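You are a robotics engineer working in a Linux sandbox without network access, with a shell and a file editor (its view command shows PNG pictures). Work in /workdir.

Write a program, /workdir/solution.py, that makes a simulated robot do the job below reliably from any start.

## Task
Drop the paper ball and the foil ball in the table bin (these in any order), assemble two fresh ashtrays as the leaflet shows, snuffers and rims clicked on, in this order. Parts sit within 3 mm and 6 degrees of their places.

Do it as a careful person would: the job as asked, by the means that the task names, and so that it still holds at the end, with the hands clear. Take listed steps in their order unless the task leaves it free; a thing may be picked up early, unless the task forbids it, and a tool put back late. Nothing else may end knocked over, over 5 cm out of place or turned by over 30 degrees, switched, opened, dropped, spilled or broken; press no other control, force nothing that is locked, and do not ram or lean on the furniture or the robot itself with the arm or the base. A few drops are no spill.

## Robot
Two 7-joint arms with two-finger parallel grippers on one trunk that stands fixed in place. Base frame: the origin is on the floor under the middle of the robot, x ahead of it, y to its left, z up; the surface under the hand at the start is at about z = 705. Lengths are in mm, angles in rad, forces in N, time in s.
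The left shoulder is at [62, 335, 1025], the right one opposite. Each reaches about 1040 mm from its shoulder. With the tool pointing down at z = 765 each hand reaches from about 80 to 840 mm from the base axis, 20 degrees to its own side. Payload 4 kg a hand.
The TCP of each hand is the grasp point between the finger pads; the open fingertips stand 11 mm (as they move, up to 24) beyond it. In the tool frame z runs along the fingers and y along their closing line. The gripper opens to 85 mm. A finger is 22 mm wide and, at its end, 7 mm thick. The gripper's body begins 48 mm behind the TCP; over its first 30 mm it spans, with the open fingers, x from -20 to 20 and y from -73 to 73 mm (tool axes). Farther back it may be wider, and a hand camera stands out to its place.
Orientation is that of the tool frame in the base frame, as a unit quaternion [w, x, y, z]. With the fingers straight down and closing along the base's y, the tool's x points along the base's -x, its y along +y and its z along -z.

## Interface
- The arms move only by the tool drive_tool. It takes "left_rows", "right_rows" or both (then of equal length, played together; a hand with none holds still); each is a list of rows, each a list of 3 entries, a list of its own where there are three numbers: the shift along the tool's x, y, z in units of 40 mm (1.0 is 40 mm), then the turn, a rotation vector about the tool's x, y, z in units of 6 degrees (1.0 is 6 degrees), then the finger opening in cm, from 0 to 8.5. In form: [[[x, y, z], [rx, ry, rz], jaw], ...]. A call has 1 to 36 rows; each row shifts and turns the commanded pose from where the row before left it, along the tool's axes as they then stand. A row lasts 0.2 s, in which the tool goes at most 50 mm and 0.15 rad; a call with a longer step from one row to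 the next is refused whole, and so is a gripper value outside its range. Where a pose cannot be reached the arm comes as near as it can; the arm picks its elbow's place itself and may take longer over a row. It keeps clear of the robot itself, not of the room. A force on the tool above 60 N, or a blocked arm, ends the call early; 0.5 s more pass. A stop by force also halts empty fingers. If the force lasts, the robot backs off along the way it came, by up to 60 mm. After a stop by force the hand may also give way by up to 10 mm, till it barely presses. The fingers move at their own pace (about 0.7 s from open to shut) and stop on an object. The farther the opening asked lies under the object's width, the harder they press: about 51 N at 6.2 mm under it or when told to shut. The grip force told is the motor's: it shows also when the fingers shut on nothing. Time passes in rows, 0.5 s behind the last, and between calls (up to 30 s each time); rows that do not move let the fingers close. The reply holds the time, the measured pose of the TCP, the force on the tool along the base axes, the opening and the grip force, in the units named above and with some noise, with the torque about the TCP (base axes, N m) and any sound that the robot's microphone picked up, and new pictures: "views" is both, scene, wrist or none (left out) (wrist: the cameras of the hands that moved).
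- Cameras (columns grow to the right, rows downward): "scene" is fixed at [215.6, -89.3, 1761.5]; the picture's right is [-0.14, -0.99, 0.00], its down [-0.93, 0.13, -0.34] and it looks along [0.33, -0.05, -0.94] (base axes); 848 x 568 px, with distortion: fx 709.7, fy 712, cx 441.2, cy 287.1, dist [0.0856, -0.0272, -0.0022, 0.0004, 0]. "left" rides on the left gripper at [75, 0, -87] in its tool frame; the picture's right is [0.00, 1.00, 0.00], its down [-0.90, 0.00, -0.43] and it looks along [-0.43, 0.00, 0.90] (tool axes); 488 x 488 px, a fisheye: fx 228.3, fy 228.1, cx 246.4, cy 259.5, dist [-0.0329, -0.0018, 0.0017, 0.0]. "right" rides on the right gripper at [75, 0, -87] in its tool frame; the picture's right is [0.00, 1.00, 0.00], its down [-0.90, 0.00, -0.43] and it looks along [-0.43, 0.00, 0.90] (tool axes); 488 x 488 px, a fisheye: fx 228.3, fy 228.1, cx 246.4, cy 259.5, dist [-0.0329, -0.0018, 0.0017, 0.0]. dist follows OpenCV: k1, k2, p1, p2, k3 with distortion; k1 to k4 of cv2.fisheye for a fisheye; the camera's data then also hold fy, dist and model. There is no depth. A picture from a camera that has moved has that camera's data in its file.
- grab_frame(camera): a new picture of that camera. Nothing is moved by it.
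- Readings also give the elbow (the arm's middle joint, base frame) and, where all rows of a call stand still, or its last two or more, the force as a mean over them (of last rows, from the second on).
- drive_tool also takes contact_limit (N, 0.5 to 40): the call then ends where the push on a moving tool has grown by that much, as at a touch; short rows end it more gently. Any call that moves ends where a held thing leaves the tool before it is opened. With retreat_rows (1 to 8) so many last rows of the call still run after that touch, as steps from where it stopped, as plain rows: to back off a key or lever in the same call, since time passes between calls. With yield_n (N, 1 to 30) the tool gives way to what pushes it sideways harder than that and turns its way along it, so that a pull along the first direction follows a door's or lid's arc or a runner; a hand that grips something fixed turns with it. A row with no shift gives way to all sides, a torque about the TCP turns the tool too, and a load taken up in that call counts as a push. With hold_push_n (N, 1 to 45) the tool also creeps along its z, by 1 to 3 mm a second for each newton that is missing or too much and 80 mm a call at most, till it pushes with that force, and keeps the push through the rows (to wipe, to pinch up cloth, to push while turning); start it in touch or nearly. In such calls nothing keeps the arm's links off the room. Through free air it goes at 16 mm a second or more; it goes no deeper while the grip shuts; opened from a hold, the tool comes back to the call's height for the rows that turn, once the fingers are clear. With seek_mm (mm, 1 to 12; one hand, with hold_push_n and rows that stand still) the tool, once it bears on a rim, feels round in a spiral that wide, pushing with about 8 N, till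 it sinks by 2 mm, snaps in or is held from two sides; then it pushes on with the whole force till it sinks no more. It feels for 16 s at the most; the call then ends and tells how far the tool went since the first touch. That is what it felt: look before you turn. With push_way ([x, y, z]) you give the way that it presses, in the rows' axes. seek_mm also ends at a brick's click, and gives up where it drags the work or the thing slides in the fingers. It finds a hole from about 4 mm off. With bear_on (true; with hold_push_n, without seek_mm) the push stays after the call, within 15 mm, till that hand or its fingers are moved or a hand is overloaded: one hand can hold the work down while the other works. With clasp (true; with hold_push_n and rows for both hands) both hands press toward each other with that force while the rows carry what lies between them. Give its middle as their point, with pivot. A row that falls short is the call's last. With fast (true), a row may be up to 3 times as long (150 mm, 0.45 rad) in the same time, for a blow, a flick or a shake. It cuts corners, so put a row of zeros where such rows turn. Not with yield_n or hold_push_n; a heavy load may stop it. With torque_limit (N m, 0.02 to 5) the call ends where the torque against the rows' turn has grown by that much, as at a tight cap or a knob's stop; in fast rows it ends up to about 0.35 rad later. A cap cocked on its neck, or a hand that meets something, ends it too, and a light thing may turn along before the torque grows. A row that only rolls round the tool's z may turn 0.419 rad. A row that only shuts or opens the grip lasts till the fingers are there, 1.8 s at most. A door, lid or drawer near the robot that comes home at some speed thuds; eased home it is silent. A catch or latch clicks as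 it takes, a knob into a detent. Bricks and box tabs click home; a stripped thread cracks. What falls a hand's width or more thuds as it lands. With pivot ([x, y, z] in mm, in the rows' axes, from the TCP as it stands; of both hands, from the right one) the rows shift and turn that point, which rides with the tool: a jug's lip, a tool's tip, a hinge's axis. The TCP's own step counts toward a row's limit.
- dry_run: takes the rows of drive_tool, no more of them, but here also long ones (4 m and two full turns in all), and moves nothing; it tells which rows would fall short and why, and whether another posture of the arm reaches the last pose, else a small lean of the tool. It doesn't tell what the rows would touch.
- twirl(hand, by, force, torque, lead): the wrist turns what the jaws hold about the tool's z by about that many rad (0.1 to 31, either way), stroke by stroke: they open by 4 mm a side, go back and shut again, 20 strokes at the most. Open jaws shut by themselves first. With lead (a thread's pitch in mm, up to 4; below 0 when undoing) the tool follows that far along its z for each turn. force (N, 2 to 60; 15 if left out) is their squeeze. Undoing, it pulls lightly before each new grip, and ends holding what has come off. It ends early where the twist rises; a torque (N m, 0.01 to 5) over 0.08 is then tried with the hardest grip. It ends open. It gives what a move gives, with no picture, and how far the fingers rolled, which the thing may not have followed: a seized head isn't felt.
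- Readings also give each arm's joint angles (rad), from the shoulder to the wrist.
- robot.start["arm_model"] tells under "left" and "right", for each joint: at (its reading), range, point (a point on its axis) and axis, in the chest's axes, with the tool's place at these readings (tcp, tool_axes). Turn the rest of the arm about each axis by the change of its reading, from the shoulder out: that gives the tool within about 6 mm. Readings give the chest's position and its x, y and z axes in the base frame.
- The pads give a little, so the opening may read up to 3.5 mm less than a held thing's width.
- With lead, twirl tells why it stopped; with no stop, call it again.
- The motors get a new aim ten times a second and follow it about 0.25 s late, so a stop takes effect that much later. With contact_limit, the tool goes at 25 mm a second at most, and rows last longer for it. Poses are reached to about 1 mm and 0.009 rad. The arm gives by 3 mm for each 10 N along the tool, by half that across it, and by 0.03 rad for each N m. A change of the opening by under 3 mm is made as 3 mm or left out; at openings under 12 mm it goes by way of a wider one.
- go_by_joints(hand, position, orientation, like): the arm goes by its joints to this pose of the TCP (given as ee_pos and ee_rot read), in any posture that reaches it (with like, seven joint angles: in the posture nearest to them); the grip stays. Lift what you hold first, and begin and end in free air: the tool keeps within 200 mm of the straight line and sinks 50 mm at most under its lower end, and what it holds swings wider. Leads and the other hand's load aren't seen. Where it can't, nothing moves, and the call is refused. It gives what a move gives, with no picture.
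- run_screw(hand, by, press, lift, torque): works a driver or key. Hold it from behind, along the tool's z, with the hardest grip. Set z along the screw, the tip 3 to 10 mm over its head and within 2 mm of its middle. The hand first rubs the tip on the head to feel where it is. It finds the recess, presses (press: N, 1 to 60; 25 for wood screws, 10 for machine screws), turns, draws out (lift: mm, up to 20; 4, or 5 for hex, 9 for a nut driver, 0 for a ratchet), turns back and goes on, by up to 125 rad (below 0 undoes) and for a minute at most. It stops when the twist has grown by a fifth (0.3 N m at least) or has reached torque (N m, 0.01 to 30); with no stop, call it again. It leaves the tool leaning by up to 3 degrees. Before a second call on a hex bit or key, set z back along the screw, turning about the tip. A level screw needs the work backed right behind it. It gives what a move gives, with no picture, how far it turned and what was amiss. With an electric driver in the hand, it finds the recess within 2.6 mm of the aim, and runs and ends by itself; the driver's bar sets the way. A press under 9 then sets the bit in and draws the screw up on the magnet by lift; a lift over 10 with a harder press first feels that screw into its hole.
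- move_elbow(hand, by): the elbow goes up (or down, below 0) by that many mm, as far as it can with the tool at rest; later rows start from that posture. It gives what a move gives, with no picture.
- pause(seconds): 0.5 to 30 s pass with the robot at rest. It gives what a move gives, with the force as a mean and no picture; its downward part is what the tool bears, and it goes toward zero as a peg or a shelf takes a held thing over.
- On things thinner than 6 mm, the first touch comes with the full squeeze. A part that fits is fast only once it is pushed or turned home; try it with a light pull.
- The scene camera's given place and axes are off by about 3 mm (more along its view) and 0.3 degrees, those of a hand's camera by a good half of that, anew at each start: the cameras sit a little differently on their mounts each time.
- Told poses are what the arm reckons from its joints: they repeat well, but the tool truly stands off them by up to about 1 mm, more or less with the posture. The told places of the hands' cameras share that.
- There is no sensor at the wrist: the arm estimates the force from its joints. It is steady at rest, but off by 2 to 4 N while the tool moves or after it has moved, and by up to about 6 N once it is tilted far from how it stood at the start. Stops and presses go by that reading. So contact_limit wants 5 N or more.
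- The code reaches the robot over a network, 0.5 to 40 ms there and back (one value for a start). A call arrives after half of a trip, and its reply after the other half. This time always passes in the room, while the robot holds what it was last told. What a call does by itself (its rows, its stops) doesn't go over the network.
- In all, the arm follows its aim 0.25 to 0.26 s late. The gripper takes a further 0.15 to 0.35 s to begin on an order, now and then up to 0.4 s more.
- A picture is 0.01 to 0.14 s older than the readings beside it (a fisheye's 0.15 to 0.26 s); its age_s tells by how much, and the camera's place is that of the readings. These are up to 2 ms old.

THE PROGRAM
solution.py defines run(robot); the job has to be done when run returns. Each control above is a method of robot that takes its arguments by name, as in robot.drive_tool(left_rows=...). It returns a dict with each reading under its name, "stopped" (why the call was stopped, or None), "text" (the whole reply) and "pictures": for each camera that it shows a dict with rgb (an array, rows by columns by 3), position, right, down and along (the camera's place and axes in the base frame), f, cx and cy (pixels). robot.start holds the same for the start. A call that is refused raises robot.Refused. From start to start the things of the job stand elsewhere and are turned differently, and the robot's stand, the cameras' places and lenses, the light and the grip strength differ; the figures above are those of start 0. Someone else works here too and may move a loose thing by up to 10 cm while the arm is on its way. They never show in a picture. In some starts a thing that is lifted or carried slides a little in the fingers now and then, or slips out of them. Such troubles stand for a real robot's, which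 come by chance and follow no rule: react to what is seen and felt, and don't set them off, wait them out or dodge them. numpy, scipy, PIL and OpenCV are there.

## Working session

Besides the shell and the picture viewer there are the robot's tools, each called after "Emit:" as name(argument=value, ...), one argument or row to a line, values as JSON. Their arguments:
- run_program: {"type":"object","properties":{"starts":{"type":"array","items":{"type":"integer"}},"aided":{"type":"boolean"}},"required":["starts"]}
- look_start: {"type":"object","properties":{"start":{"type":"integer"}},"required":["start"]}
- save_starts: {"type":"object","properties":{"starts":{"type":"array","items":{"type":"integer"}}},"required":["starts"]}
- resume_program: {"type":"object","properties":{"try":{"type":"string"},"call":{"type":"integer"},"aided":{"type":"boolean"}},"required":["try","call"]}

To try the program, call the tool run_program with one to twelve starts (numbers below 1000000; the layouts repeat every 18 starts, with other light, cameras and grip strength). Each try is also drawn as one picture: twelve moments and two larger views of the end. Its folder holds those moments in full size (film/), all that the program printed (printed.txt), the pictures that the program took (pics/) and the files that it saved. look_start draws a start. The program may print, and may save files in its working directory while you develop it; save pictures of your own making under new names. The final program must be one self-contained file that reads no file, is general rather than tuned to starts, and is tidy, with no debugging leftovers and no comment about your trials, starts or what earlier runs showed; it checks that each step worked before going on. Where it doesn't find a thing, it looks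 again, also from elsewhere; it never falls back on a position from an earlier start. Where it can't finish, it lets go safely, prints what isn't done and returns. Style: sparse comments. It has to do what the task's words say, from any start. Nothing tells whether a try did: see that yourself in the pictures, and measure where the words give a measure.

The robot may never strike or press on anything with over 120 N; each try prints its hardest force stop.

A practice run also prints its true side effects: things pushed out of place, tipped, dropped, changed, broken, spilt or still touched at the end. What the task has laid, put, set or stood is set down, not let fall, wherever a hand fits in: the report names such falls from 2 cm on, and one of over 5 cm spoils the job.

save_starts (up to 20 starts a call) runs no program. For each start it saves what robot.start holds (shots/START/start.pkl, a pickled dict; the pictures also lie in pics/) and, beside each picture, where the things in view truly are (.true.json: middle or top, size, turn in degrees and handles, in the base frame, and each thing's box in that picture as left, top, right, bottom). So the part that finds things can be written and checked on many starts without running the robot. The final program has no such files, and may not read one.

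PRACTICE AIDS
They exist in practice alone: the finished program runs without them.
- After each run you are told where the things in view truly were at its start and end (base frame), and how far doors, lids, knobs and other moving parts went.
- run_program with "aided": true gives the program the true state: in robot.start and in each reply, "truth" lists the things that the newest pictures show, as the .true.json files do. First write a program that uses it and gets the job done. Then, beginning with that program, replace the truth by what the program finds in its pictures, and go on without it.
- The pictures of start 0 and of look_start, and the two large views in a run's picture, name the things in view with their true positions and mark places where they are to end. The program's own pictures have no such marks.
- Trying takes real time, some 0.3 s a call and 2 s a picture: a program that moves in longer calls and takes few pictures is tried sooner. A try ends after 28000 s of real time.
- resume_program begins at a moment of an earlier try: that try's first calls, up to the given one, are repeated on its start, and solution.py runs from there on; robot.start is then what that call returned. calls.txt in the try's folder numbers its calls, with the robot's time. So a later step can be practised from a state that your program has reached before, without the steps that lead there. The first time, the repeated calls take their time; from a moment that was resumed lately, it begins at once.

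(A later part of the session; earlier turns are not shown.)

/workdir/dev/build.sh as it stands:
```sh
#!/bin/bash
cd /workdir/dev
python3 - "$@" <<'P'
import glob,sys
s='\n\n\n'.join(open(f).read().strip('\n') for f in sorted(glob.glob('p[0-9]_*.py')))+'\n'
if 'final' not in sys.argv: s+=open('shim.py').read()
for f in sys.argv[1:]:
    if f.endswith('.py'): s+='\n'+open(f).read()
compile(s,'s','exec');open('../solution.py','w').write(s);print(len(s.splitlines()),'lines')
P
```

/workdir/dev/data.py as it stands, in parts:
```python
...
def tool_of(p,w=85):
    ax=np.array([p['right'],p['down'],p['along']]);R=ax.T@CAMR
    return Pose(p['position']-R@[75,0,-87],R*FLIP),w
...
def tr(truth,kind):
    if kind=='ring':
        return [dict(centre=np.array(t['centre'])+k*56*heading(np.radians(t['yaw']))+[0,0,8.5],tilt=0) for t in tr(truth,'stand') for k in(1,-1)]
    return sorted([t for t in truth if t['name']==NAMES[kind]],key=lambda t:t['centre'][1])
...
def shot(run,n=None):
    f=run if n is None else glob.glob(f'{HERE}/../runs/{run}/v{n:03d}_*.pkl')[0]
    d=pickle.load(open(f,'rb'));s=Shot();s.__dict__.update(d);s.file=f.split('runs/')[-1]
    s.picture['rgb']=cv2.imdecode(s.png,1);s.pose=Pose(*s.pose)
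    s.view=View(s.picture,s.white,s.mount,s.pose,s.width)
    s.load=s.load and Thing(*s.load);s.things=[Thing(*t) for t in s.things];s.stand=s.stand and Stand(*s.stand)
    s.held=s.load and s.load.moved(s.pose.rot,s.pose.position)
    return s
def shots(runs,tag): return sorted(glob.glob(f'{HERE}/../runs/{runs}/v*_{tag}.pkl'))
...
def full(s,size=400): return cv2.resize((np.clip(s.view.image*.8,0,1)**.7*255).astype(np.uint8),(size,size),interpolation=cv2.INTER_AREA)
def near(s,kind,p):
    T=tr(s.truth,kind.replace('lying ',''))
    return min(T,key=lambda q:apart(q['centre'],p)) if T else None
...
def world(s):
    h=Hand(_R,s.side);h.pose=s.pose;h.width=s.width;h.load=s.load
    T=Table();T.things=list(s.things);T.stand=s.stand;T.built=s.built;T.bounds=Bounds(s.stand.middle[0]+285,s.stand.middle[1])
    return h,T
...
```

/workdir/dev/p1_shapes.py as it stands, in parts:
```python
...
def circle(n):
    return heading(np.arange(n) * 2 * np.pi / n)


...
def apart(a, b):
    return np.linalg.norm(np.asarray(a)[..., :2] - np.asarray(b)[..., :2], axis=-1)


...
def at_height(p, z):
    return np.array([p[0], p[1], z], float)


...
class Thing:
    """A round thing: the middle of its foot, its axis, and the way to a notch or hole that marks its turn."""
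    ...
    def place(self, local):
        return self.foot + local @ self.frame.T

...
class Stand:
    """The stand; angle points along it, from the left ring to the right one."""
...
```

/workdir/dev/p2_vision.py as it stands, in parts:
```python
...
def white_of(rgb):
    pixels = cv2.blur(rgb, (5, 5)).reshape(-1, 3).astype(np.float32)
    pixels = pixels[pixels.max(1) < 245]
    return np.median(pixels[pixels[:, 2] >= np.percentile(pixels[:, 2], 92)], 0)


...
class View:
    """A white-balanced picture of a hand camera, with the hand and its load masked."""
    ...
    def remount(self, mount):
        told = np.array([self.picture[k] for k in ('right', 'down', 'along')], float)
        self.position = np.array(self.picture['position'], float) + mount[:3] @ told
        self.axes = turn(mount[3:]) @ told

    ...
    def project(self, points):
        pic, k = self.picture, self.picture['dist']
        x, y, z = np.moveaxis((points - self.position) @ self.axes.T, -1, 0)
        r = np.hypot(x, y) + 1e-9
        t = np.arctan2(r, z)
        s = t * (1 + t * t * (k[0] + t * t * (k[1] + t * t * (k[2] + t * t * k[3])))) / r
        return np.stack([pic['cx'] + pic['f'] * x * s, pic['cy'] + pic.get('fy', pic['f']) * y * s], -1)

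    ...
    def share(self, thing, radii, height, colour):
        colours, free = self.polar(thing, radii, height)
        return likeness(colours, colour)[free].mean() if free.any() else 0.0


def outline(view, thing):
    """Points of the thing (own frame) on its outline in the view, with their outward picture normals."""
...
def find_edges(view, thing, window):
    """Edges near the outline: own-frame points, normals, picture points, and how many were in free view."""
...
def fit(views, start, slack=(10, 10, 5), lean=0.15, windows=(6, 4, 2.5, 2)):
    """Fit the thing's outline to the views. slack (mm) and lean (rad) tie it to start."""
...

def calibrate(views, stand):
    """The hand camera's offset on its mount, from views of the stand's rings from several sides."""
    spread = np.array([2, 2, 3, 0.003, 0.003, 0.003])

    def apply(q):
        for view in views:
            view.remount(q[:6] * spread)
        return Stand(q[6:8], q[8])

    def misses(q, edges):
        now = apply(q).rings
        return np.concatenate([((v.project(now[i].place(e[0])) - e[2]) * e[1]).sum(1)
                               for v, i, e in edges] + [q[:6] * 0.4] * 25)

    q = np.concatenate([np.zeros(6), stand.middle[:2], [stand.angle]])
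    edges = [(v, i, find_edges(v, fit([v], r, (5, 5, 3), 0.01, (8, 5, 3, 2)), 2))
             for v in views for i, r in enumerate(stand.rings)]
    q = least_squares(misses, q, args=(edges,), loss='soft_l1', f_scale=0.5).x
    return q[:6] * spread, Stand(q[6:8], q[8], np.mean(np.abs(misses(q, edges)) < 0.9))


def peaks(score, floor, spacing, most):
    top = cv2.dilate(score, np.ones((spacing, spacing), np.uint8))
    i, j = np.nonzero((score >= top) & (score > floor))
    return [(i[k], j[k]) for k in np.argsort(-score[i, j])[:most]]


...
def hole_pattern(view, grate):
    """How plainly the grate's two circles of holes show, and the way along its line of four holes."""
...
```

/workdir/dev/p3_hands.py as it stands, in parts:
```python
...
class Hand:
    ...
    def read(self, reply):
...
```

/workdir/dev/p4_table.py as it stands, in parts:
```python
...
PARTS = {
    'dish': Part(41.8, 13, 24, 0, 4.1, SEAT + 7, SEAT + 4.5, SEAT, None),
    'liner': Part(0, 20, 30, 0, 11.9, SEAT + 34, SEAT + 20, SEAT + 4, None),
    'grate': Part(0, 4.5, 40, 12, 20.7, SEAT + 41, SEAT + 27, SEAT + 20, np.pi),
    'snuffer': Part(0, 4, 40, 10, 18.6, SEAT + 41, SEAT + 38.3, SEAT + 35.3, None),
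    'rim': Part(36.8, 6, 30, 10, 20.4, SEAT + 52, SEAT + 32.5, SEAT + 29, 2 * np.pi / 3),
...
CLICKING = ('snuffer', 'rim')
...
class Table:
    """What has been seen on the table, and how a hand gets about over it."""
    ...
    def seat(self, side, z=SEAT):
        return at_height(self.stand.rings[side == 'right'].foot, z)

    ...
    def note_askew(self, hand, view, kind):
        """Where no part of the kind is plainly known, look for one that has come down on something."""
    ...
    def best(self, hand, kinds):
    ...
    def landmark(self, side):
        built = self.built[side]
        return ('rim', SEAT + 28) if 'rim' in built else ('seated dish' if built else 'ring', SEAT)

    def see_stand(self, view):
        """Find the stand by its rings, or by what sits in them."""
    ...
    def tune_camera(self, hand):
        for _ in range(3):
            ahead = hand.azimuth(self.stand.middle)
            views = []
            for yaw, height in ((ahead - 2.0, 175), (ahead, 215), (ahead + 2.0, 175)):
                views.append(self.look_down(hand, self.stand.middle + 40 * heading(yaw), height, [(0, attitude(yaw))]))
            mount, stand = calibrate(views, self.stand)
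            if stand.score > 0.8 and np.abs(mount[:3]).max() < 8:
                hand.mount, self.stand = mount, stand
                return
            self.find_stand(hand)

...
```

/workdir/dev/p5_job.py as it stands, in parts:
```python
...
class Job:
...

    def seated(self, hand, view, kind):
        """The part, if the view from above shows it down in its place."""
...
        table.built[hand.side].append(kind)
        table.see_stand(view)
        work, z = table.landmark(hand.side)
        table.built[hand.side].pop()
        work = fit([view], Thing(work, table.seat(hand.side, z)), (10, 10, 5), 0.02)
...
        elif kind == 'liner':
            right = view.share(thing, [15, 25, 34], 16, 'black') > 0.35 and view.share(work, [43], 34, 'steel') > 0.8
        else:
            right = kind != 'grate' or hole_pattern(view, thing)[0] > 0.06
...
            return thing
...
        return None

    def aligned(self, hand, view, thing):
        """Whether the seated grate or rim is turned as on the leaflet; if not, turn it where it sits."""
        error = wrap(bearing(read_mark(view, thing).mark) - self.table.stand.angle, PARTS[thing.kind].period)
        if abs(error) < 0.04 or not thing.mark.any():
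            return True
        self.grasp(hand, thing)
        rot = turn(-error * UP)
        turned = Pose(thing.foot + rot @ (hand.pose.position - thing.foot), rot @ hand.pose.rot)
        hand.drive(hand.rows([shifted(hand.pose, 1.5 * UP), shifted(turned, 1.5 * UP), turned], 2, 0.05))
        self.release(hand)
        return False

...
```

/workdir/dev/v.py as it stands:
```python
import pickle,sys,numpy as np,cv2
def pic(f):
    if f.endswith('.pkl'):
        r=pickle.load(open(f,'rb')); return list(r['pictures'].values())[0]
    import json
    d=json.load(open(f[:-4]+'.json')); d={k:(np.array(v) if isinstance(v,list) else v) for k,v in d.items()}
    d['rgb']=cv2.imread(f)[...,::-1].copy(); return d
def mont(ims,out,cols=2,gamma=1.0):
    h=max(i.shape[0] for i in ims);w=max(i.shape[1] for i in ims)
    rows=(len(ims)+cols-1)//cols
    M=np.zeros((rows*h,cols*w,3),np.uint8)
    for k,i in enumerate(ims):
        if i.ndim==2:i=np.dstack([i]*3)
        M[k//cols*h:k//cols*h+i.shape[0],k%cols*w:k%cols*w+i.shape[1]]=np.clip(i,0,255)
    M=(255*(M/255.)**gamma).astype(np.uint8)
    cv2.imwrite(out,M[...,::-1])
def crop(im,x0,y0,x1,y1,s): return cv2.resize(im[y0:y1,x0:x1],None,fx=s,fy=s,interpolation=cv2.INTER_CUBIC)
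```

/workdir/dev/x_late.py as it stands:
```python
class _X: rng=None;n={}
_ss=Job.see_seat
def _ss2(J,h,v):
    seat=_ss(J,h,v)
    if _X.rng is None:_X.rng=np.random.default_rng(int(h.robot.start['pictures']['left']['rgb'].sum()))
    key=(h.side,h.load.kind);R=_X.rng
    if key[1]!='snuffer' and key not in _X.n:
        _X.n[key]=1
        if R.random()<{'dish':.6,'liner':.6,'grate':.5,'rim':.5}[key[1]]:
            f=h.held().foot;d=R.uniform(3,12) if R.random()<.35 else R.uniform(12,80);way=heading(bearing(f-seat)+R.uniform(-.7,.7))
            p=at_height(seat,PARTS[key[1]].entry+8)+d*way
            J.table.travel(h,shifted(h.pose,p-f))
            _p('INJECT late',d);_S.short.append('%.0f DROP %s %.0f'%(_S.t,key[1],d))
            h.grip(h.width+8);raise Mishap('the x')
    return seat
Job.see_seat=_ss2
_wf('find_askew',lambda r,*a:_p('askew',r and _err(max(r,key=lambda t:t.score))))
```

View /workdir/view/a.png

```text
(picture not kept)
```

```bash
cd /workdir/dev && mkdir -p bak4 && cp p*.py bak4/ && python3 - <<'E'
s=open('p5_job.py').read()
a=s.index('    def seated(self');b=s.index('    def aligned(self')
s=s[:a]+'''    def seated(self, hand, view, kind):
        """The part, if the view from above shows it down in its place."""
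        table, stand = self.table, self.table.stand
        table.built[hand.side].append(kind)
        table.see_stand(view)
        work, z = table.landmark(hand.side)
        table.built[hand.side].pop()
        work = fit([view], Thing(work, table.seat(hand.side, z)), (10, 10, 5), 0.02)
        thing = Thing(kind, at_height(work.foot, PARTS[kind].rest), score=work.score)
        if kind in CLICKING:
            snuffer = Thing('snuffer', at_height(work.foot, PARTS['snuffer'].rest))
            snuffer = fit([view], snuffer, (5, 5, 0.1), 0.02, (4, 2.5, 2))
            right = view.share(snuffer, [6, 7.5], 18, 'gold') > 0.85 and apart(snuffer.foot, work.foot) < 3.5
            thing = snuffer if kind == 'snuffer' else thing
        elif kind == 'liner':
            right = view.share(thing, [15, 25, 34], 16, 'black') > 0.35 and view.share(work, [43], 34, 'steel') > 0.8
        else:
            right = kind != 'grate' or hole_pattern(view, thing)[0] > 0.06
        if right and work.score > (0.85 if kind == 'dish' else 0.45) and abs(work.foot[2] - z) < 3.5:
            return thing
        table.stand = stand  # a part that lies askew is no landmark
        return None

'''+s[b:]
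open('p5_job.py','w').write(s)
E
cat > t_rim.py <<'E'
from data import *
good=[];
for f in shots('02[1-7]_*','finish_part')+shots('01[4-9]_*','finish_part'):
    D=pickle.load(open(f,'rb'))
    if len(D['built'][D['side']])!=4:continue
    s=shot(f);h,T=world(s);J=Job.__new__(Job);J.table=T
    r,n=near(s,'rim',T.seat(s.side)),near(s,'snuffer',T.seat(s.side))
    if not r or not n:continue
    off=apart(r['centre'],n['centre']);t=J.seated(h,s.view,'rim')
    if t and off<2.6:
        q=fit([s.view],Thing('snuffer',at_height(t.foot,PARTS['snuffer'].rest)),(5,5,.1),.02,(4,2.5,2))
        good.append((apart(q.foot,t.foot),s.view.share(q,[6,7.5],18,'gold')))
    else: print(s.file,'true off %.1f tilt %s z %s'%(off,r['tilt'],r['centre'][2]),bool(t))
print(len(good),'accepted; worst offset, gold:',np.max(good,0)[0],np.min(good,0)[1])
for st,n,stand in ((222,383,[448,16,-97]),(222,395,[448,16,-97]),(231,683,[331,20,-88]),(231,693,[331,20,-88])):
    d='../runs/028_start%d/pics/'%st;p=pic(d+'%d_left.png'%n);v=View(p,white_of(pic(d+'000_left.png')['rgb']),np.zeros(6),*tool_of(p))
    T=Table();T.stand=Stand(stand[:2],np.radians(stand[2]));T.built={'left':list(PARTS)[:4],'right':list(PARTS)};J.table=T;h=Hand(_R if 0 else __import__('data')._R,'left')
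    r=J.seated(h,v,'rim');T.note_askew(h,v,'rim');b=T.best(h,['rim'])
    print(st,n,bool(r),np.degrees(T.stand.angle).round(1),b and (b.foot,round(b.score,2),round(b.tilt)))
E
python3 t_rim.py; tail -42 ../runs/028_start222/calls.txt | awk '{printf "%s%s ",$2,substr($4,1,1)}'
```

```text
022_start145/v077_finish_part.pkl true off 47.1 tilt 48 z 745.0 False
023_start166/v069_finish_part.pkl true off 14.9 tilt 8 z 761.0 False
023_start166/v077_finish_part.pkl true off 52.0 tilt 44 z 743.0 False
023_start168/v066_finish_part.pkl true off 15.1 tilt 8 z 760.0 False
023_start170/v068_finish_part.pkl true off 54.4 tilt 42 z 742.0 False
023_start171/v064_finish_part.pkl true off 48.0 tilt 47 z 744.0 False
023_start171/v075_finish_part.pkl true off 45.0 tilt 45 z 746.0 False
023_start174/v072_finish_part.pkl true off 41.8 tilt 35 z 754.0 False
023_start178/v062_finish_part.pkl true off 58.7 tilt 40 z 741.0 False
023_start178/v072_finish_part.pkl true off 50.0 tilt 45 z 744.0 False
025_start183/v063_finish_part.pkl true off 18.0 tilt 10 z 760.0 False
025_start186/v075_finish_part.pkl true off 7.1 tilt 6 z 760.0 False
025_start186/v076_finish_part.pkl true off 5.0 tilt 5 z 760.0 False
025_start197/v061_finish_part.pkl true off 11.7 tilt 7 z 761.0 False
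027_start194/v068_finish_part.pkl true off 57.1 tilt 41 z 742.0 False
027_start214/v075_finish_part.pkl true off 52.8 tilt 44 z 743.0 False
112 accepted; worst offset, gold: 1.4640833962461743 1.0
222 383 False -97.0 (array([449.9 ,  77.4 , 750.78]), np.float64(0.88), 8)
222 395 False -97.0 (array([449.37,  79.22, 750.44]), np.float64(0.84), 9)
231 683 False -88.0 (array([327.86,  74.88, 752.72]), np.float64(0.89), 5)
231 693 False -88.0 (array([329.73,  74.32, 752.89]), np.float64(0.89), 5)
460.2d 463.4d 464.2d 464.2g 467.2d 468.0d 468.0g 469.9d 471.6d 473.2d 473.9d 477.3d 478.0d 478.0g 479.9d 481.1d 482.2d 485.0d 485.8d 485.8g 489.3d 490.0d 490.8d 492.5d 494.0d 495.6d 497.1d 497.9d 500.9d 501.6d 501.6g 503.6d 504.3d 505.1d 506.6d 508.7d 510.0d 511.4d 513.0d 515.2d 516.5d 519.3d 
```

```bash
cd /workdir/dev && sed -e "s/{'dish':.6,'liner':.6,'grate':.5,'rim':.5}/{'dish':0,'liner':0,'grate':.4,'rim':1}/" -e "s/d=R.uniform(3,12) if R.random()<.35 else R.uniform(12,80)/d=R.uniform(4,12)/" x_late.py > x_rim.py && ./build.sh x_rim.py
```

```text
1652 lines
```

Emit:
run_program(
  starts=[222,231,197,226,224],
  aided=true,
)

```text
start 222: the program ran to its end; ended at 591 s after 420 calls; force stops 0; side effects: none; picture: runs/029_start222/film.png
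truly, at the start (base frame, mm): paper ball middle [639.0, 35.0, 720.0], turned -97.0 degrees; table bin middle [638.0, -185.0, 755.0], turned -90.0 degrees; foil ball middle [576.0, -89.0, 716.0], turned -28.0 degrees; ashtray stand middle [448.0, 16.0, 716.0], turned -97.0 degrees; steel dish middle [395.0, 215.0, 730.0], turned -87.0 degrees; black liner middle [512.0, 220.0, 731.0], turned -87.0 degrees; steel grate middle [509.0, 393.0, 720.0], turned -63.0 degrees; steel dish middle [358.0, -186.0, 730.0], turned 99.0 degrees; black liner middle [508.0, -202.0, 731.0], turned -90.0 degrees; steel grate middle [508.0, -334.0, 720.0], turned -90.0 degrees; brass snuffer middle [376.0, 282.0, 722.0], turned -80.0 degrees; notched rim middle [388.0, 389.0, 720.0], turned -7.0 degrees; brass snuffer middle [368.0, -296.0, 722.0], turned 2.0 degrees; notched rim middle [392.0, -387.0, 720.0], turned 156.0 degrees; green parts board middle [448.0, -268.0, 709.0], turned -90.0 degrees; green parts board middle [449.0, 283.0, 709.0], turned -87.0 degrees
truly, at the end (base frame, mm): table bin middle [638.0, -185.0, 755.0], turned -90.0 degrees; ashtray stand middle [448.0, 16.0, 716.0], turned -97.0 degrees; steel dish middle [456.0, 72.0, 738.0], turned 174.0 degrees; black liner middle [457.0, 71.0, 743.0], turned -177.0 degrees; steel grate middle [457.0, 72.0, 748.0], turned -98.0 degrees; steel dish middle [442.0, -38.0, 738.0], turned 110.0 degrees; black liner middle [442.0, -38.0, 743.0], turned 3.0 degrees; steel grate middle [442.0, -38.0, 748.0], turned 83.0 degrees; brass snuffer middle [457.0, 71.0, 764.0], turned -139.0 degrees; notched rim middle [456.0, 72.0, 757.0], turned -95.0 degrees; brass snuffer middle [442.0, -38.0, 764.0], turned 73.0 degrees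; notched rim middle [442.0, -38.0, 757.0], turned -96.0 degrees; green parts board middle [448.0, -268.0, 709.0], turned -90.0 degrees; green parts board middle [449.0, 283.0, 709.0], turned -87.0 degrees; ashtray middle [648.0, -397.0, 724.0], turned -166.0 degrees; sponge middle [650.0, 480.0, 721.0]
434 M rim slipped out; 460 DROP rim 8; 461 M x; 536 DROP rim 6; 538 M x

start 231: the program ran to its end; ended at 1131 s after 858 calls; force stops 0; side effects: none; picture: runs/029_start231/film.png
truly, at the start (base frame, mm): paper ball middle [559.0, 10.0, 720.0], turned -100.0 degrees; table bin middle [574.0, -200.0, 755.0], turned -93.0 degrees; foil ball middle [647.0, 20.0, 716.0], turned 167.0 degrees; ashtray stand middle [400.0, 4.0, 716.0], turned -90.0 degrees; steel dish middle [340.0, 202.0, 730.0], turned -90.0 degrees; black liner middle [458.0, 202.0, 731.0], turned -90.0 degrees; steel grate middle [505.0, 314.0, 720.0], turned 160.0 degrees; steel dish middle [336.0, -190.0, 730.0], turned -91.0 degrees; black liner middle [454.0, -191.0, 731.0], turned -91.0 degrees; steel grate middle [452.0, -323.0, 720.0], turned -91.0 degrees; brass snuffer middle [437.0, 410.0, 714.0], turned -5.0 degrees; notched rim middle [328.0, 331.0, 720.0], turned -68.0 degrees; brass snuffer middle [368.0, -273.0, 722.0], turned -140.0 degrees; notched rim middle [316.0, -386.0, 718.0], turned -3.0 degrees; paper tissue middle [625.0, 260.0, 706.0], its own corners [[709.0, 364.0, 706.0], [521.0, 345.0, 705.0], [541.0, 156.0, 706.0], [729.0, 175.0, 706.0]], 100% lying open; green parts board middle [398.0, 268.0, 709.0], turned -90.0 degrees
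truly, at the end (base frame, mm): paper ball middle [573.0, -183.0, 720.0], turned -179.0 degrees; table bin middle [574.0, -200.0, 755.0], turned -93.0 degrees; foil ball middle [545.0, -191.0, 719.0], turned -42.0 degrees; ashtray stand middle [367.0, -4.0, 716.0], turned -85.0 degrees; steel dish middle [340.0, 202.0, 730.0], turned -90.0 degrees; black liner middle [458.0, 202.0, 731.0], turned -90.0 degrees; steel grate middle [505.0, 314.0, 720.0], turned 160.0 degrees; steel dish middle [359.0, -199.0, 730.0], turned -163.0 degrees; black liner middle [454.0, -191.0, 731.0], turned -91.0 degrees; steel grate middle [452.0, -323.0, 720.0], turned -91.0 degrees; brass snuffer middle [437.0, 410.0, 714.0], turned -5.0 degrees; notched rim middle [328.0, 331.0, 720.0], turned -68.0 degrees; brass snuffer middle [368.0, -273.0, 722.0], turned -140.0 degrees; notched rim middle [316.0, -386.0, 718.0], turned -3.0 degrees; green parts board middle [398.0, 268.0, 709.0], turned -90.0 degrees; green parts board middle [393.0, -256.0, 709.0], turned -91.0 degrees
Stopped, as the dish does not go into its place. Not done: the right dish, the left dish, the right liner, the left liner, the right grate, the left grate, the right snuffer, the left snuffer, the right rim, the left rim.
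176 M stand is not where it was seen; 332 M dish does not go into its place; 434 M dish is not where it was seen; 454 M dish is not where it was seen; 468 M dish is not where it was seen; 482 M dish is not where it was seen; 788 M dish is not where it was seen; 803 M dish is not where it was seen; 824 M dish is not where it was seen; 843 M dish is not where it was seen; 862 M dish is not where it was seen; 990 M dish does not go into its place

start 197: the program ran to its end; ended at 577 s after 395 calls; force stops 0; side effects: none; picture: runs/029_start197/film.png
truly, at the start (base frame, mm): paper ball middle [751.0, -42.0, 720.0], turned -61.0 degrees; table bin middle [729.0, -235.0, 755.0], turned -92.0 degrees; foil ball middle [777.0, -87.0, 720.0], turned -61.0 degrees; ashtray stand middle [557.0, -52.0, 716.0], turned -88.0 degrees; steel dish middle [474.0, 140.0, 730.0], turned 86.0 degrees; black liner middle [605.0, 137.0, 731.0], turned 154.0 degrees; steel grate middle [642.0, 289.0, 720.0], turned -88.0 degrees; steel dish middle [490.0, -252.0, 730.0], turned -90.0 degrees; black liner middle [608.0, -252.0, 731.0], turned -90.0 degrees; steel grate middle [608.0, -384.0, 720.0], turned -90.0 degrees; brass snuffer middle [583.0, 214.0, 722.0], turned -176.0 degrees; notched rim middle [454.0, 351.0, 718.0], turned 149.0 degrees; brass snuffer middle [506.0, -340.0, 722.0], turned 53.0 degrees; notched rim middle [493.0, -439.0, 720.0], turned -1.0 degrees; green parts board middle [548.0, -318.0, 709.0], turned -90.0 degrees; green parts board middle [536.0, 222.0, 709.0], turned -89.0 degrees
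truly, at the end (base frame, mm): table bin middle [729.0, -235.0, 755.0], turned -92.0 degrees; ashtray stand middle [557.0, -51.0, 716.0], turned -88.0 degrees; steel dish middle [555.0, 4.0, 738.0], turned -14.0 degrees; black liner middle [556.0, 4.0, 743.0], turned 74.0 degrees; steel grate middle [556.0, 3.0, 748.0], turned 93.0 degrees; steel dish middle [560.0, -107.0, 738.0], turned 20.0 degrees; black liner middle [559.0, -107.0, 743.0], turned 0.0 degrees; steel grate middle [560.0, -106.0, 748.0], turned -89.0 degrees; brass snuffer middle [556.0, 4.0, 764.0], turned 91.0 degrees; notched rim middle [555.0, 4.0, 757.0], turned 33.0 degrees; brass snuffer middle [559.0, -107.0, 764.0], turned 143.0 degrees; notched rim middle [560.0, -107.0, 757.0], turned 152.0 degrees; green parts board middle [536.0, 222.0, 709.0], turned -89.0 degrees; green parts board middle [548.0, -318.0, 709.0], turned -90.0 degrees; ashtray middle [748.0, -447.0, 724.0], turned -166.0 degrees; sponge middle [750.0, 430.0, 721.0]
287 DROP grate 11; 289 M x; 479 DROP rim 8; 480 M x; 558 DROP rim 5; 559 M x

start 226: the program ran to its end; ended at 665 s after 455 calls; force stops 0; side effects: none; picture: runs/029_start226/film.png
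truly, at the start (base frame, mm): paper ball middle [738.0, 88.0, 720.0], turned -71.0 degrees; table bin middle [727.0, -145.0, 755.0], turned -90.0 degrees; foil ball middle [674.0, -41.0, 716.0], turned -80.0 degrees; ashtray stand middle [529.0, 44.0, 716.0], turned 52.0 degrees; steel dish middle [454.0, 265.0, 730.0], turned 95.0 degrees; black liner middle [604.0, 256.0, 731.0], turned -94.0 degrees; steel grate middle [614.0, 388.0, 720.0], turned -94.0 degrees; steel dish middle [490.0, -152.0, 730.0], turned -90.0 degrees; black liner middle [608.0, -152.0, 731.0], turned -90.0 degrees; steel grate middle [608.0, -284.0, 720.0], turned -90.0 degrees; brass snuffer middle [632.0, 468.0, 714.0], turned 0.0 degrees; notched rim middle [475.0, 433.0, 719.0], turned 109.0 degrees; brass snuffer middle [490.0, -230.0, 722.0], turned -38.0 degrees; notched rim middle [476.0, -312.0, 720.0], turned 103.0 degrees; green parts board middle [549.0, 327.0, 709.0], turned -94.0 degrees; green parts board middle [548.0, -218.0, 709.0], turned -90.0 degrees
truly, at the end (base frame, mm): paper ball middle [726.0, -151.0, 721.0], turned -124.0 degrees; table bin middle [727.0, -145.0, 755.0], turned -90.0 degrees; ashtray stand middle [529.0, 44.0, 716.0], turned 52.0 degrees; steel dish middle [565.0, 87.0, 738.0], turned -36.0 degrees; black liner middle [565.0, 87.0, 743.0], turned 176.0 degrees; steel grate middle [564.0, 86.0, 748.0], turned -128.0 degrees; steel dish middle [495.0, 1.0, 738.0], turned -62.0 degrees; black liner middle [494.0, 1.0, 743.0], turned -21.0 degrees; steel grate middle [494.0, 1.0, 748.0], turned 51.0 degrees; brass snuffer middle [565.0, 87.0, 764.0], turned 180.0 degrees; notched rim middle [565.0, 87.0, 757.0], turned -9.0 degrees;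 brass snuffer middle [494.0, 1.0, 764.0], turned 22.0 degrees; notched rim middle [495.0, 1.0, 757.0], turned 112.0 degrees; green parts board middle [549.0, 327.0, 709.0], turned -94.0 degrees; green parts board middle [548.0, -218.0, 709.0], turned -90.0 degrees; ashtray middle [748.0, -347.0, 724.0], turned -166.0 degrees
286 DROP grate 6; 287 M x; 528 DROP rim 10; 530 M x; 604 DROP rim 8; 605 M x

start 224: the program ran to its end; ended at 600 s after 417 calls; force stops 0; side effects: none; picture: runs/029_start224/film.png
truly, at the start (base frame, mm): paper ball middle [530.0, -96.0, 720.0], turned -91.0 degrees; table bin middle [588.0, -285.0, 755.0], turned -90.0 degrees; foil ball middle [506.0, -161.0, 720.0], turned -104.0 degrees; ashtray stand middle [379.0, -99.0, 716.0], turned -91.0 degrees; steel dish middle [340.0, 102.0, 730.0], turned -90.0 degrees; black liner middle [458.0, 102.0, 731.0], turned -90.0 degrees; steel grate middle [489.0, 213.0, 720.0], turned -143.0 degrees; steel dish middle [335.0, -285.0, 730.0], turned -15.0 degrees; black liner middle [458.0, -302.0, 731.0], turned -90.0 degrees; steel grate middle [458.0, -434.0, 720.0], turned -90.0 degrees; brass snuffer middle [402.0, 168.0, 722.0], turned 180.0 degrees; notched rim middle [343.0, 234.0, 720.0], turned 180.0 degrees; brass snuffer middle [402.0, -368.0, 722.0], turned -180.0 degrees; notched rim middle [343.0, -434.0, 720.0], turned 180.0 degrees; shallow used ashtray middle [530.0, -122.0, 717.0], turned -91.0 degrees; green parts board middle [398.0, -368.0, 709.0], turned -90.0 degrees
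truly, at the end (base frame, mm): paper ball middle [612.0, -310.0, 720.0], turned -106.0 degrees; table bin middle [588.0, -285.0, 755.0], turned -90.0 degrees; foil ball middle [581.0, -281.0, 720.0], turned 23.0 degrees; ashtray stand middle [379.0, -99.0, 716.0], turned -91.0 degrees; steel dish middle [381.0, -43.0, 738.0], turned -169.0 degrees; black liner middle [382.0, -43.0, 743.0], turned -159.0 degrees; steel grate middle [381.0, -44.0, 748.0], turned 91.0 degrees; steel dish middle [378.0, -155.0, 738.0], turned 55.0 degrees; black liner middle [379.0, -154.0, 743.0], turned 1.0 degrees; steel grate middle [379.0, -154.0, 748.0], turned 89.0 degrees; brass snuffer middle [382.0, -43.0, 764.0], turned 111.0 degrees; notched rim middle [381.0, -43.0, 757.0], turned 150.0 degrees; brass snuffer middle [379.0, -154.0, 764.0], turned -99.0 degrees; notched rim middle [378.0, -155.0, 757.0], turned 147.0 degrees; green parts board middle [398.0, -368.0, 709.0], turned -90.0 degrees; green parts board middle [398.0, 168.0, 709.0], turned -90.0 degrees
319 DROP grate 8; 320 M x; 465 DROP rim 12; 467 M x; 546 DROP rim 7; 548 M x
```

```bash
cd /workdir/runs; grep -n "mount\|MISHAP\|seat \[\|load \[\|measured" 029_start231/log.txt | head -24 | cut -c1-175; echo; grep -n " feel" 029_start231/log.txt | sed -n '5,14p' | cut -c1-150; ls 029_start231 | grep -n "place_part\|find_stand" | head -8 | tr '\n' ' '
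```

```text
6:  34.6 c17 mount right [ 0.4 -4.4  4.2] [-0.1 -0.  -0. ] [404.4   6.3 721. ] -88.65386219844055 0.845360824742268
11:  57.4 c30 mount left [-3.1 -3.7  1.5] [-0.   0.1  0. ] [403.7   9.7 721. ] -90.75431996269188 0.8917525773195877
66: 133.1 c88 measured dish [ 338.9 -190.1  723.8] tilt 15.3 sc 0.71 ERR [ 2.9 -0.1 -6.2] true tilt 0 yaw -91.0
76: 160.0 c107 measured dish [ 346.4 -215.5  725.1] tilt 7.3 sc 0.83 ERR [ 1.4  2.5 -4.9] true tilt 0 yaw -99.0
80: 171.3 c116 load [  1.4  41.7 -41.5] [0.4 0. ] dish [ 392.  -138.7  760.2] tilt 0.3 sc 1.00 ERR [-0.   2.3 -5.8] true tilt 1 yaw -53.0
82: 176.2 c119 MISHAP the stand is not where it was seen
84: 182.9 c124 load [  1.5  41.7 -41.8] [ 0.8 -0. ] dish [ 354.7 -156.   762.1] tilt 0.5 sc 1.00 ERR [-0.3  2.  -5.9] true tilt 1 yaw -43.0
85: 182.9 c124 seat [346.4 -59.  716.4] loadx 8 [ 0.   1.1 -4.6] angle -91.9
94: 201.1 c140 measured dish [350.2 -59.4 732.6] tilt 0.0 sc 0.88 ERR [ 3.2  1.6 -5.4] true tilt 0 yaw -43.0
99: 212.1 c149 load [  2.9 -41.9 -35. ] [-0.9 -0. ] dish [ 340.  -154.1  764.9] tilt 0.3 sc 0.68 ERR [ 2.   2.9 -4.1] true tilt 0 yaw -29.0
100: 212.1 c149 seat [350.8 -59.5 716.3] loadx -11 [ 0.   1.3 -4.7] angle -91.5
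109: 228.3 c165 measured dish [352.  -60.2 732.6] tilt 0.0 sc 0.84 ERR [ 3.   1.8 -5.4] true tilt 0 yaw -29.0
114: 239.0 c174 load [  3.2 -41.9 -35.5] [-0.2 -0. ] dish [ 346.3 -153.   762.8] tilt 0.3 sc 0.72 ERR [ 2.3  2.  -4.2] true tilt 0 yaw -16.0
115: 239.0 c174 seat [353.5 -59.1 716.2] loadx -7 [ 0.   1.3 -4.8] angle -90.6
124: 255.7 c190 measured dish [353.8 -60.6 732.8] tilt 3.6 sc 0.89 ERR [ 2.8  1.4 -5.2] true tilt 0 yaw -16.0
128: 265.5 c197 load [  2.9 -41.9 -39.4] [-0.5 -0. ] dish [ 380.4 -148.8  763.9] tilt 0.2 sc 0.77 ERR [ 0.4  2.2 -4.1] true tilt 0 yaw -13.0
129: 265.5 c197 seat [353.9 -59.  716.1] loadx 27 [ 0.   1.3 -4.9] angle -90.1
138: 283.1 c213 measured dish [355.9 -59.4 732.7] tilt 0.0 sc 0.88 ERR [ 2.9  1.6 -5.3] true tilt 0 yaw -13.0
143: 294.9 c222 load [  1.4  41.8 -37.2] [-0.8 -0. ] dish [ 343.7 -154.3  763.4] tilt 0.5 sc 0.78 ERR [-0.3  1.7 -5.6] true tilt 0 yaw 55.0
144: 294.9 c222 seat [354.5 -58.7 716.3] loadx -11 [-0.   1.2 -4.7] angle -89.6
153: 312.9 c238 measured dish [358.2 -59.4 732.5] tilt 0.0 sc 0.90 ERR [ 3.2  1.6 -5.5] true tilt 0 yaw 54.0
158: 325.3 c247 load [  1.8  41.7 -38.3] [-0.6 -0. ] dish [ 343.7 -152.6  761.8] tilt 0.5 sc 0.77 ERR [-0.3  1.4 -6.2] true tilt 0 yaw 120.0
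159: 325.3 c247 seat [358.6 -58.1 716.3] loadx -15 [-0.   1.2 -4.7] angle -88.5
161: 331.7 c252 MISHAP the dish does not go into its place

68: 138.4 c91  feel False [ 315.4 -159.5  752.4] left [0.1 0.5 0. ] F [ 0.4 -1.4  0.7] None
71: 149.9 c99  feel True [ 332.6 -177.4  759.9] left [-0.8  0.1 12.4] F [0.2 0.  2.2] foot 715.5
77: 165.7 c111  feel False [ 380.4 -235.   749.3] left [ 0.5  0.5 -0.6] F [-0.3 -2.6  0.6] None
86: 189.7 c129  feel True [383.7 -39.6 757.4] left [0.1 0.4 2.6] F [-0.6 -1.   1. ] foot 715.6
96: 207.2 c144  feel False [318.2 -32.4 751.6] left [ 0.1  0.1 -0.8] F [ 0.2 -1.5  0.5] None
101: 218.6 c154  feel True [313.2 -40.2 752.2] left [-0.1  0.4  4.2] F [-0.2 -1.6  2.3] foot 717.3
111: 234.1 c169  feel False [319.4 -33.7 752.1] left [-0.6 -0.3 -0.2] F [ 1.2 -0.5  1.4] None
116: 245.5 c179  feel True [315.3 -41.3 752.4] left [-0.4 -0.4  3.9] F [-0.3 -1.9  1.1] foot 716.9
125: 260.6 c192  feel False [314.4 -53.5 755.9] left [0.4 0.1 0.8] F [ 0.5 -0.7  1.2] None
130: 272.2 c202  feel True [311.5 -53.7 755.9] left [-0.7  0.5  3.5] F [ 0.4 -2.3  1.7] foot 716.6
8:v001_find_stand.pkl 33:v026_place_part.pkl 34:v027_find_stand.pkl 35:v028_place_part.pkl 39:v032_place_part.pkl 43:v036_place_part.pkl 47:v040_place_part.pkl 51:v044_place_part.pkl 
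```

```bash
cd /workdir/dev && cat > t_c.py <<'E'
from data import *
ims=[]
for n in (1,2,3,4,7,8,9,26):
    s=shot('029_start231',n);q=tr(s.truth,'stand')
    print(n,s.tags,s.view.position,q and (q[0]['centre'],q[0]['yaw']),s.stand and s.stand.middle,end=' ')
    if s.stand:
        F=[fit([s.view],r,(5,5,3),.01,(8,5,3,2)) for r in s.stand.rings];print([(f.foot.round(1),round(float(f.score),2)) for f in F])
        im=full(s,488)
        for t in F:
            for p in s.view.project(t.place(outline(s.view,t)[0])):cv2.circle(im,(int(round(p[0])),int(round(p[1]))),0,(255,0,255),-1)
        ims.append(im[0:300,60:430])
    else:print()
mont(ims[:6],'../view/a.png',3)
E
python3 t_c.py; cat ../runs/0[12]*/log.txt | grep " mount " | sed 's/[][]/ /g' | awk '{print $5,$6,$7,$NF}' > /tmp/m.txt; python3 -c "
import numpy as np;m=np.loadtxt('/tmp/m.txt');print(len(m),m.mean(0),m.std(0));print(np.percentile(m,[0,1,5,50,95,99,100],axis=0).round(2))"; grep " mount " ../runs/0[12]*/log.txt | awk '$NF<0.9' | cut -c9-150
```

```text
1 ['find_stand', 'prepare'] [479.5  -1.  964.8] ([400.0, 4.0, 716.0], -90.0) None 
2 ['survey', 'prepare'] [531.6 -85.7 996.1] ([400.0, 4.0, 716.0], -90.0) [401.06   3.6  721.  ] [(array([401.8,  58.9, 724.2]), 1.0), (array([401.5, -51.6, 722.2]), 0.97)]
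3 ['tune_camera', 'prepare'] [415.7 -35.1 881.2] ([349.0, -6.0, 716.0], -92.0) [401.06   3.6  721.  ] [(array([399.2,  66.6, 725. ]), 0.08), (array([401.2, -52.4, 721. ]), 0.0)]
4 ['tune_camera', 'prepare'] [430.2  30.6 920.1] ([349.0, -6.0, 716.0], -92.0) [401.06   3.6  721.  ] [(array([400.9,  59.6, 721. ]), 0.0), (array([401.2, -52.4, 721. ]), 0.0)]
7 ['tune_camera', 'prepare'] [367.1  -8.5 878.1] ([349.0, -6.0, 716.0], -92.0) [404.41   6.26 721.  ] [(array([408.2,  70.2, 724. ]), 0.07), (array([405.7, -49.7, 721. ]), 0.0)]
8 ['tune_camera', 'prepare'] [434.6 -20.9 920.3] ([349.0, -6.0, 716.0], -92.0) [404.41   6.26 721.  ] [(array([398.8,  65.6, 722.9]), 0.04), (array([405.7, -49.7, 721. ]), 0.0)]
9 ['tune_camera', 'prepare'] [417.4  43.7 880.4] ([349.0, -6.0, 716.0], -92.0) [404.41   6.26 721.  ] [(array([403.1,  62.2, 721. ]), 0.0), (array([405.7, -49.7, 721. ]), 0.0)]
26 ['place_part', 'fit_part'] [406.46 -53.92 866.98] ([349.0, -6.0, 716.0], -92.0) [403.69   9.75 721.  ] [(array([404.4,  65.7, 721. ]), 0.0), (array([403. , -46.2, 721. ]), 0.0)]
242 [ 0.29297521  0.77644628 -0.0714876   0.93774172] [1.02182396 1.24149294 2.21005709 0.02481975]
[[-3.1  -4.4  -4.8   0.82]
 [-2.06 -3.45 -4.2   0.84]
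 [-1.39 -1.19 -3.5   0.89]
 [ 0.2   0.7  -0.15  0.94]
 [ 1.9   2.8   3.5   0.97]
 [ 2.26  3.26  4.12  0.98]
 [ 3.1   3.3   6.8   0.99]]
011_start38/log.txt:  35.6 c17 mount right [-0.5  2.5 -1.1] [-0.  0. -0.] [480.5 110.2 721. ] -87.47242483452763 0.8970856102003643
013_start56/log.txt:  35.9 c17 mount right [-0.3  0.4  0.9] [ 0.  -0.1 -0. ] [479.  109.5 721. ] -87.17940780001229 0.8738574040219378
013_start63/log.txt:  35.2 c17 mount right [-0.8 -2.1  2.8] [-0.1  0.   0. ] [573.5 -46.  721. ] -89.65110116514013 0.8961748633879781
013_start63/log.txt:  58.7 c31 mount left [-1.  -3.1  3.6] [-0.1  0.   0. ] [567.1 -41.9 721. ] -92.46223233359355 0.8333333333333334
013_start70/log.txt:  57.6 c30 mount left [-0.5  0.5 -1. ] [-0.1 -0.1 -0. ] [453.4  46.5 721. ] -96.62188731727495 0.8934426229508197
014_start56/log.txt:  35.7 c17 mount right [-0.4  0.4  1. ] [ 0.  -0.1 -0.1] [478.9 109.5 721. ] -87.20650091462392 0.8875685557586838
014_start70/log.txt:  34.7 c17 mount right [-0.7  0.2 -1.8] [ 0.1 -0.1 -0.1] [453.2  48.  721. ] -96.52266801615004 0.8993595608417201
014_start70/log.txt:  57.1 c30 mount left [-0.6  0.5 -1.1] [-0.1 -0.1 -0. ] [453.5  46.6 721. ] -96.63179899683578 0.8859489051094891
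016_start73/log.txt:  61.9 c30 mount left [ 0.4 -0.  -4.4] [-0.1 -0.2 -0.1] [ 579.3 -104.   721. ] -87.31010785978262 0.8926296633303002
017_start85/log.txt:  36.0 c17 mount right [0.4 3.  0.6] [-0.1  0.   0. ] [ 571.6 -100.9  721. ] -89.97828325116248 0.8925318761384335
021_start122/log.txt:  35.0 c17 mount right [ 2.  -1.2 -3.5] [-0. -0.  0.] [ 524.9 -109.6  721. ] -89.90914974015301 0.8499542543458372
021_start128/log.txt:  58.2 c30 mount left [1.  1.3 0.9] [-0. -0. -0.] [479.3 109.9 721. ] -87.28256587705472 0.8896991795806746
022_start150/log.txt:  36.6 c17 mount right [ 0.9  2.4 -0.2] [ 0.1 -0.1 -0. ] [447.7  16.3 721. ] -97.35648843452773 0.894257064721969
024_start183/log.txt:  35.6 c17 mount right [ 2.1 -4.4  1.4] [-0.1 -0.  -0. ] [442.4 -91.  721. ] -79.86274343966727 0.8736263736263736
024_start183/log.txt:  59.1 c30 mount left [0.4 0.8 3.2] [0.1 0.  0. ] [448.4 -85.5 721. ] -80.70932061914795 0.8358974358974359
025_start185/log.txt:  35.6 c17 mount right [-1.2  2.3  2.9] [-0.1 -0.1 -0. ] [573.2 -99.2 721. ] -89.81725790716305 0.8895985401459854
027_start185/log.txt:  35.5 c17 mount right [-2.2  1.6  2.7] [ 0.  -0.3 -0.1] [573.4 -99.3 721. ] -89.8040004220511 0.8211678832116789
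029_start231/log.txt:  34.6 c17 mount right [ 0.4 -4.4  4.2] [-0.1 -0.  -0. ] [404.4   6.3 721. ] -88.65386219844055 0.845360824742268
029_start231/log.txt:  57.4 c30 mount left [-3.1 -3.7  1.5] [-0.   0.1  0. ] [403.7   9.7 721. ] -90.75431996269188 0.8917525773195877
```

View /workdir/view/a.png

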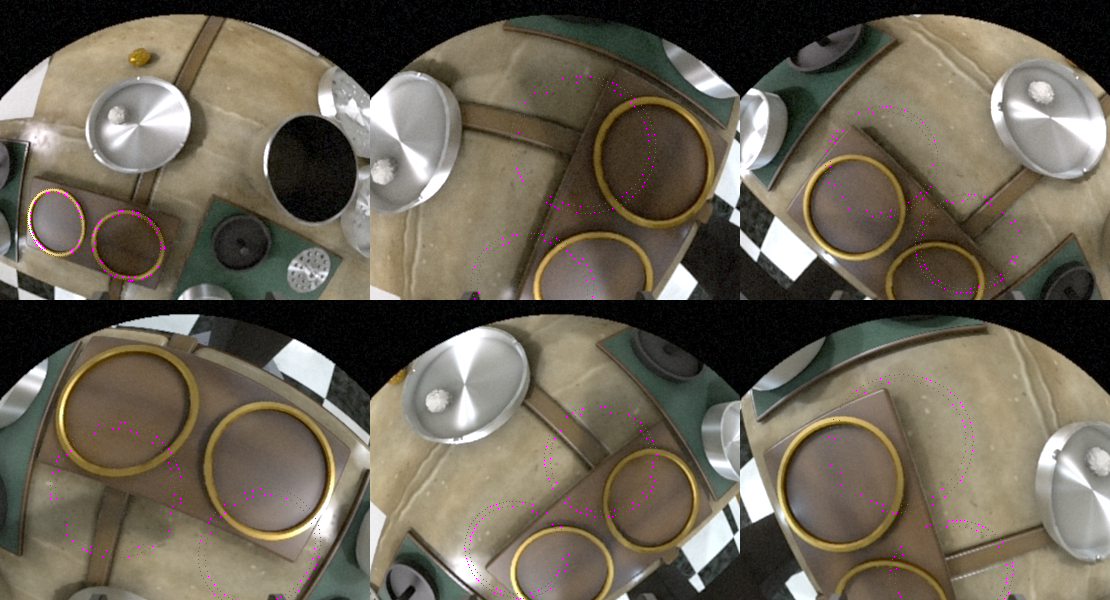

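```bash
cd /workdir/dev && python3 - <<'E'
s=open('p2_vision.py').read()
a=s.index('def calibrate(');b=s.index('def peaks(')
s=s[:a]+'''def calibrate(views, stand):
    """The hand camera's offset on its mount, and the stand, scored by the view that fits its rings worst."""
    spread = np.array([2, 2, 3, 0.003, 0.003, 0.003])
    edges = [[find_edges(v, fit([v], r, (5, 5, 3), 0.01, (8, 5, 3, 2)), 2) for r in stand.rings] for v in views]

    def misses(q):
        rings = Stand(q[6:8], q[8]).rings
        for view, pair in zip(views, edges):
            view.remount(q[:6] * spread)
            yield np.concatenate([((view.project(r.place(e[0])) - e[2]) * e[1]).sum(1) for r, e in zip(rings, pair)])

    q = np.concatenate([np.zeros(6), stand.middle[:2], [stand.angle]])
    q = least_squares(lambda q: np.hstack([*misses(q), np.tile(0.4 * q[:6], 25)]), q, loss='soft_l1', f_scale=0.5).x
    score = min((np.abs(miss) < 0.9).sum() / sum(e[3] for e in pair) for miss, pair in zip(misses(q), edges))
    return q[:6] * spread, Stand(q[6:8], q[8], score)


'''+s[b:]
open('p2_vision.py','w').write(s)
E
cat > t_cal3.py <<'E'
from data import *
from multiprocessing import Pool
cv2.setNumThreads(1)
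def one(fs):
    S=[shot(f) for f in fs];m,st=calibrate([s.view for s in S],S[0].stand)
    Q=[q[0]['centre'] for q in (tr(s.truth,'stand') for s in S) if q]
    moved=max([apart(q,S[0].stand.middle) for q in Q]+[0])
    return st.score,S[0].file[:17],round(float(moved),1),m[:3],Q and round(float(apart(Q[-1],st.middle)),1)
G=[]
for d in sorted(glob.glob('../runs/0[12]*')):
    fs=sorted(glob.glob(d+'/v*_tune_camera.pkl'));G+=[fs[i:i+3] for i in range(0,len(fs)-2,3)]
R=sorted(Pool(2).map(one,G),key=lambda r:r[0])
for r in R[:22]:print('%.2f'%r[0],*r[1:])
print(len(R),np.percentile([r[0] for r in R],[10,50,90]),'worst stand error of those >0.6:',max(r[4] or 0 for r in R if r[0]>.6))
E
OMP_NUM_THREADS=1 OPENBLAS_NUM_THREADS=1 python3 t_cal3.py
```

```text
0.00 013_start63/v003_ 61.8 [-0.82 -2.06  2.83] 60.6
0.00 024_start183/v003 71.6 [ 2.11 -4.4   1.41] 95.3
0.00 024_start183/v007 95.3 [0.36 0.84 3.21] 102.1
0.01 013_start63/v007_ 60.6 [-1.01 -3.13  3.57] 54.7
0.01 029_start231/v003 52.9 [ 0.45 -4.36  4.15] 56.7
0.01 014_start71/v003_ 52.8 [ 1.   -3.67  8.97] 53.7
0.01 029_start231/v007 56.7 [-3.08 -3.66  1.46] 56.9
0.73 027_start185/v003 3.4 [-2.2   1.63  2.74] 0.8
0.74 021_start122/v003 2.3 [ 1.98 -1.22 -3.47] 2.0
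0.77 021_start128/v007 0.9 [0.98 1.34 0.93] 0.7
0.77 011_start38/v003_ 1.9 [-0.47  2.47 -1.14] 0.6
0.78 017_start101/v007 0.5 [ 1.54 -1.19  1.87] 1.4
0.80 011_start47/v007_ 0.8 [0.59 1.76 0.06] 0.8
0.80 016_start73/v007_ 0.6 [ 0.38 -0.   -4.42] 1.7
0.81 013_start56/v003_ 0.6 [-0.3   0.39  0.9 ] 1.2
0.81 014_start70/v007_ 2.2 [-0.62  0.49 -1.11] 0.8
0.81 014_start56/v003_ 0.7 [-0.39  0.36  0.96] 1.2
0.83 014_start70/v003_ 1.5 [-0.74  0.17 -1.79] 2.2
0.83 013_start70/v007_ 2.0 [-0.54  0.52 -0.95] 0.8
0.83 017_start85/v003_ 2.2 [0.4  2.98 0.61] 1.7
0.83 021_start128/v003 3.0 [-1.59  1.57  1.49] 0.9
0.84 011_start47/v003_ 0.9 [-0.92  0.44  0.22] 0.8
243 [0.84 0.9  0.93] worst stand error of those >0.6: 2.6
```

```bash
cd /workdir/dev && sed -i 's/if stand.score > 0.8 and/if stand.score > 0.55 and/' p4_table.py && grep -n "stand.score >" p4_table.py && ./build.sh final && cp ../solution.py ../solution_v4.py.bak && awk 'length>120' ../solution.py | wc -l; grep -c "truth\|pickle\|INJECT\|open(" ../solution.py
```

```text
269:            if stand.score > 0.55 and np.abs(mount[:3]).max() < 8:
1549 lines
0
0
```

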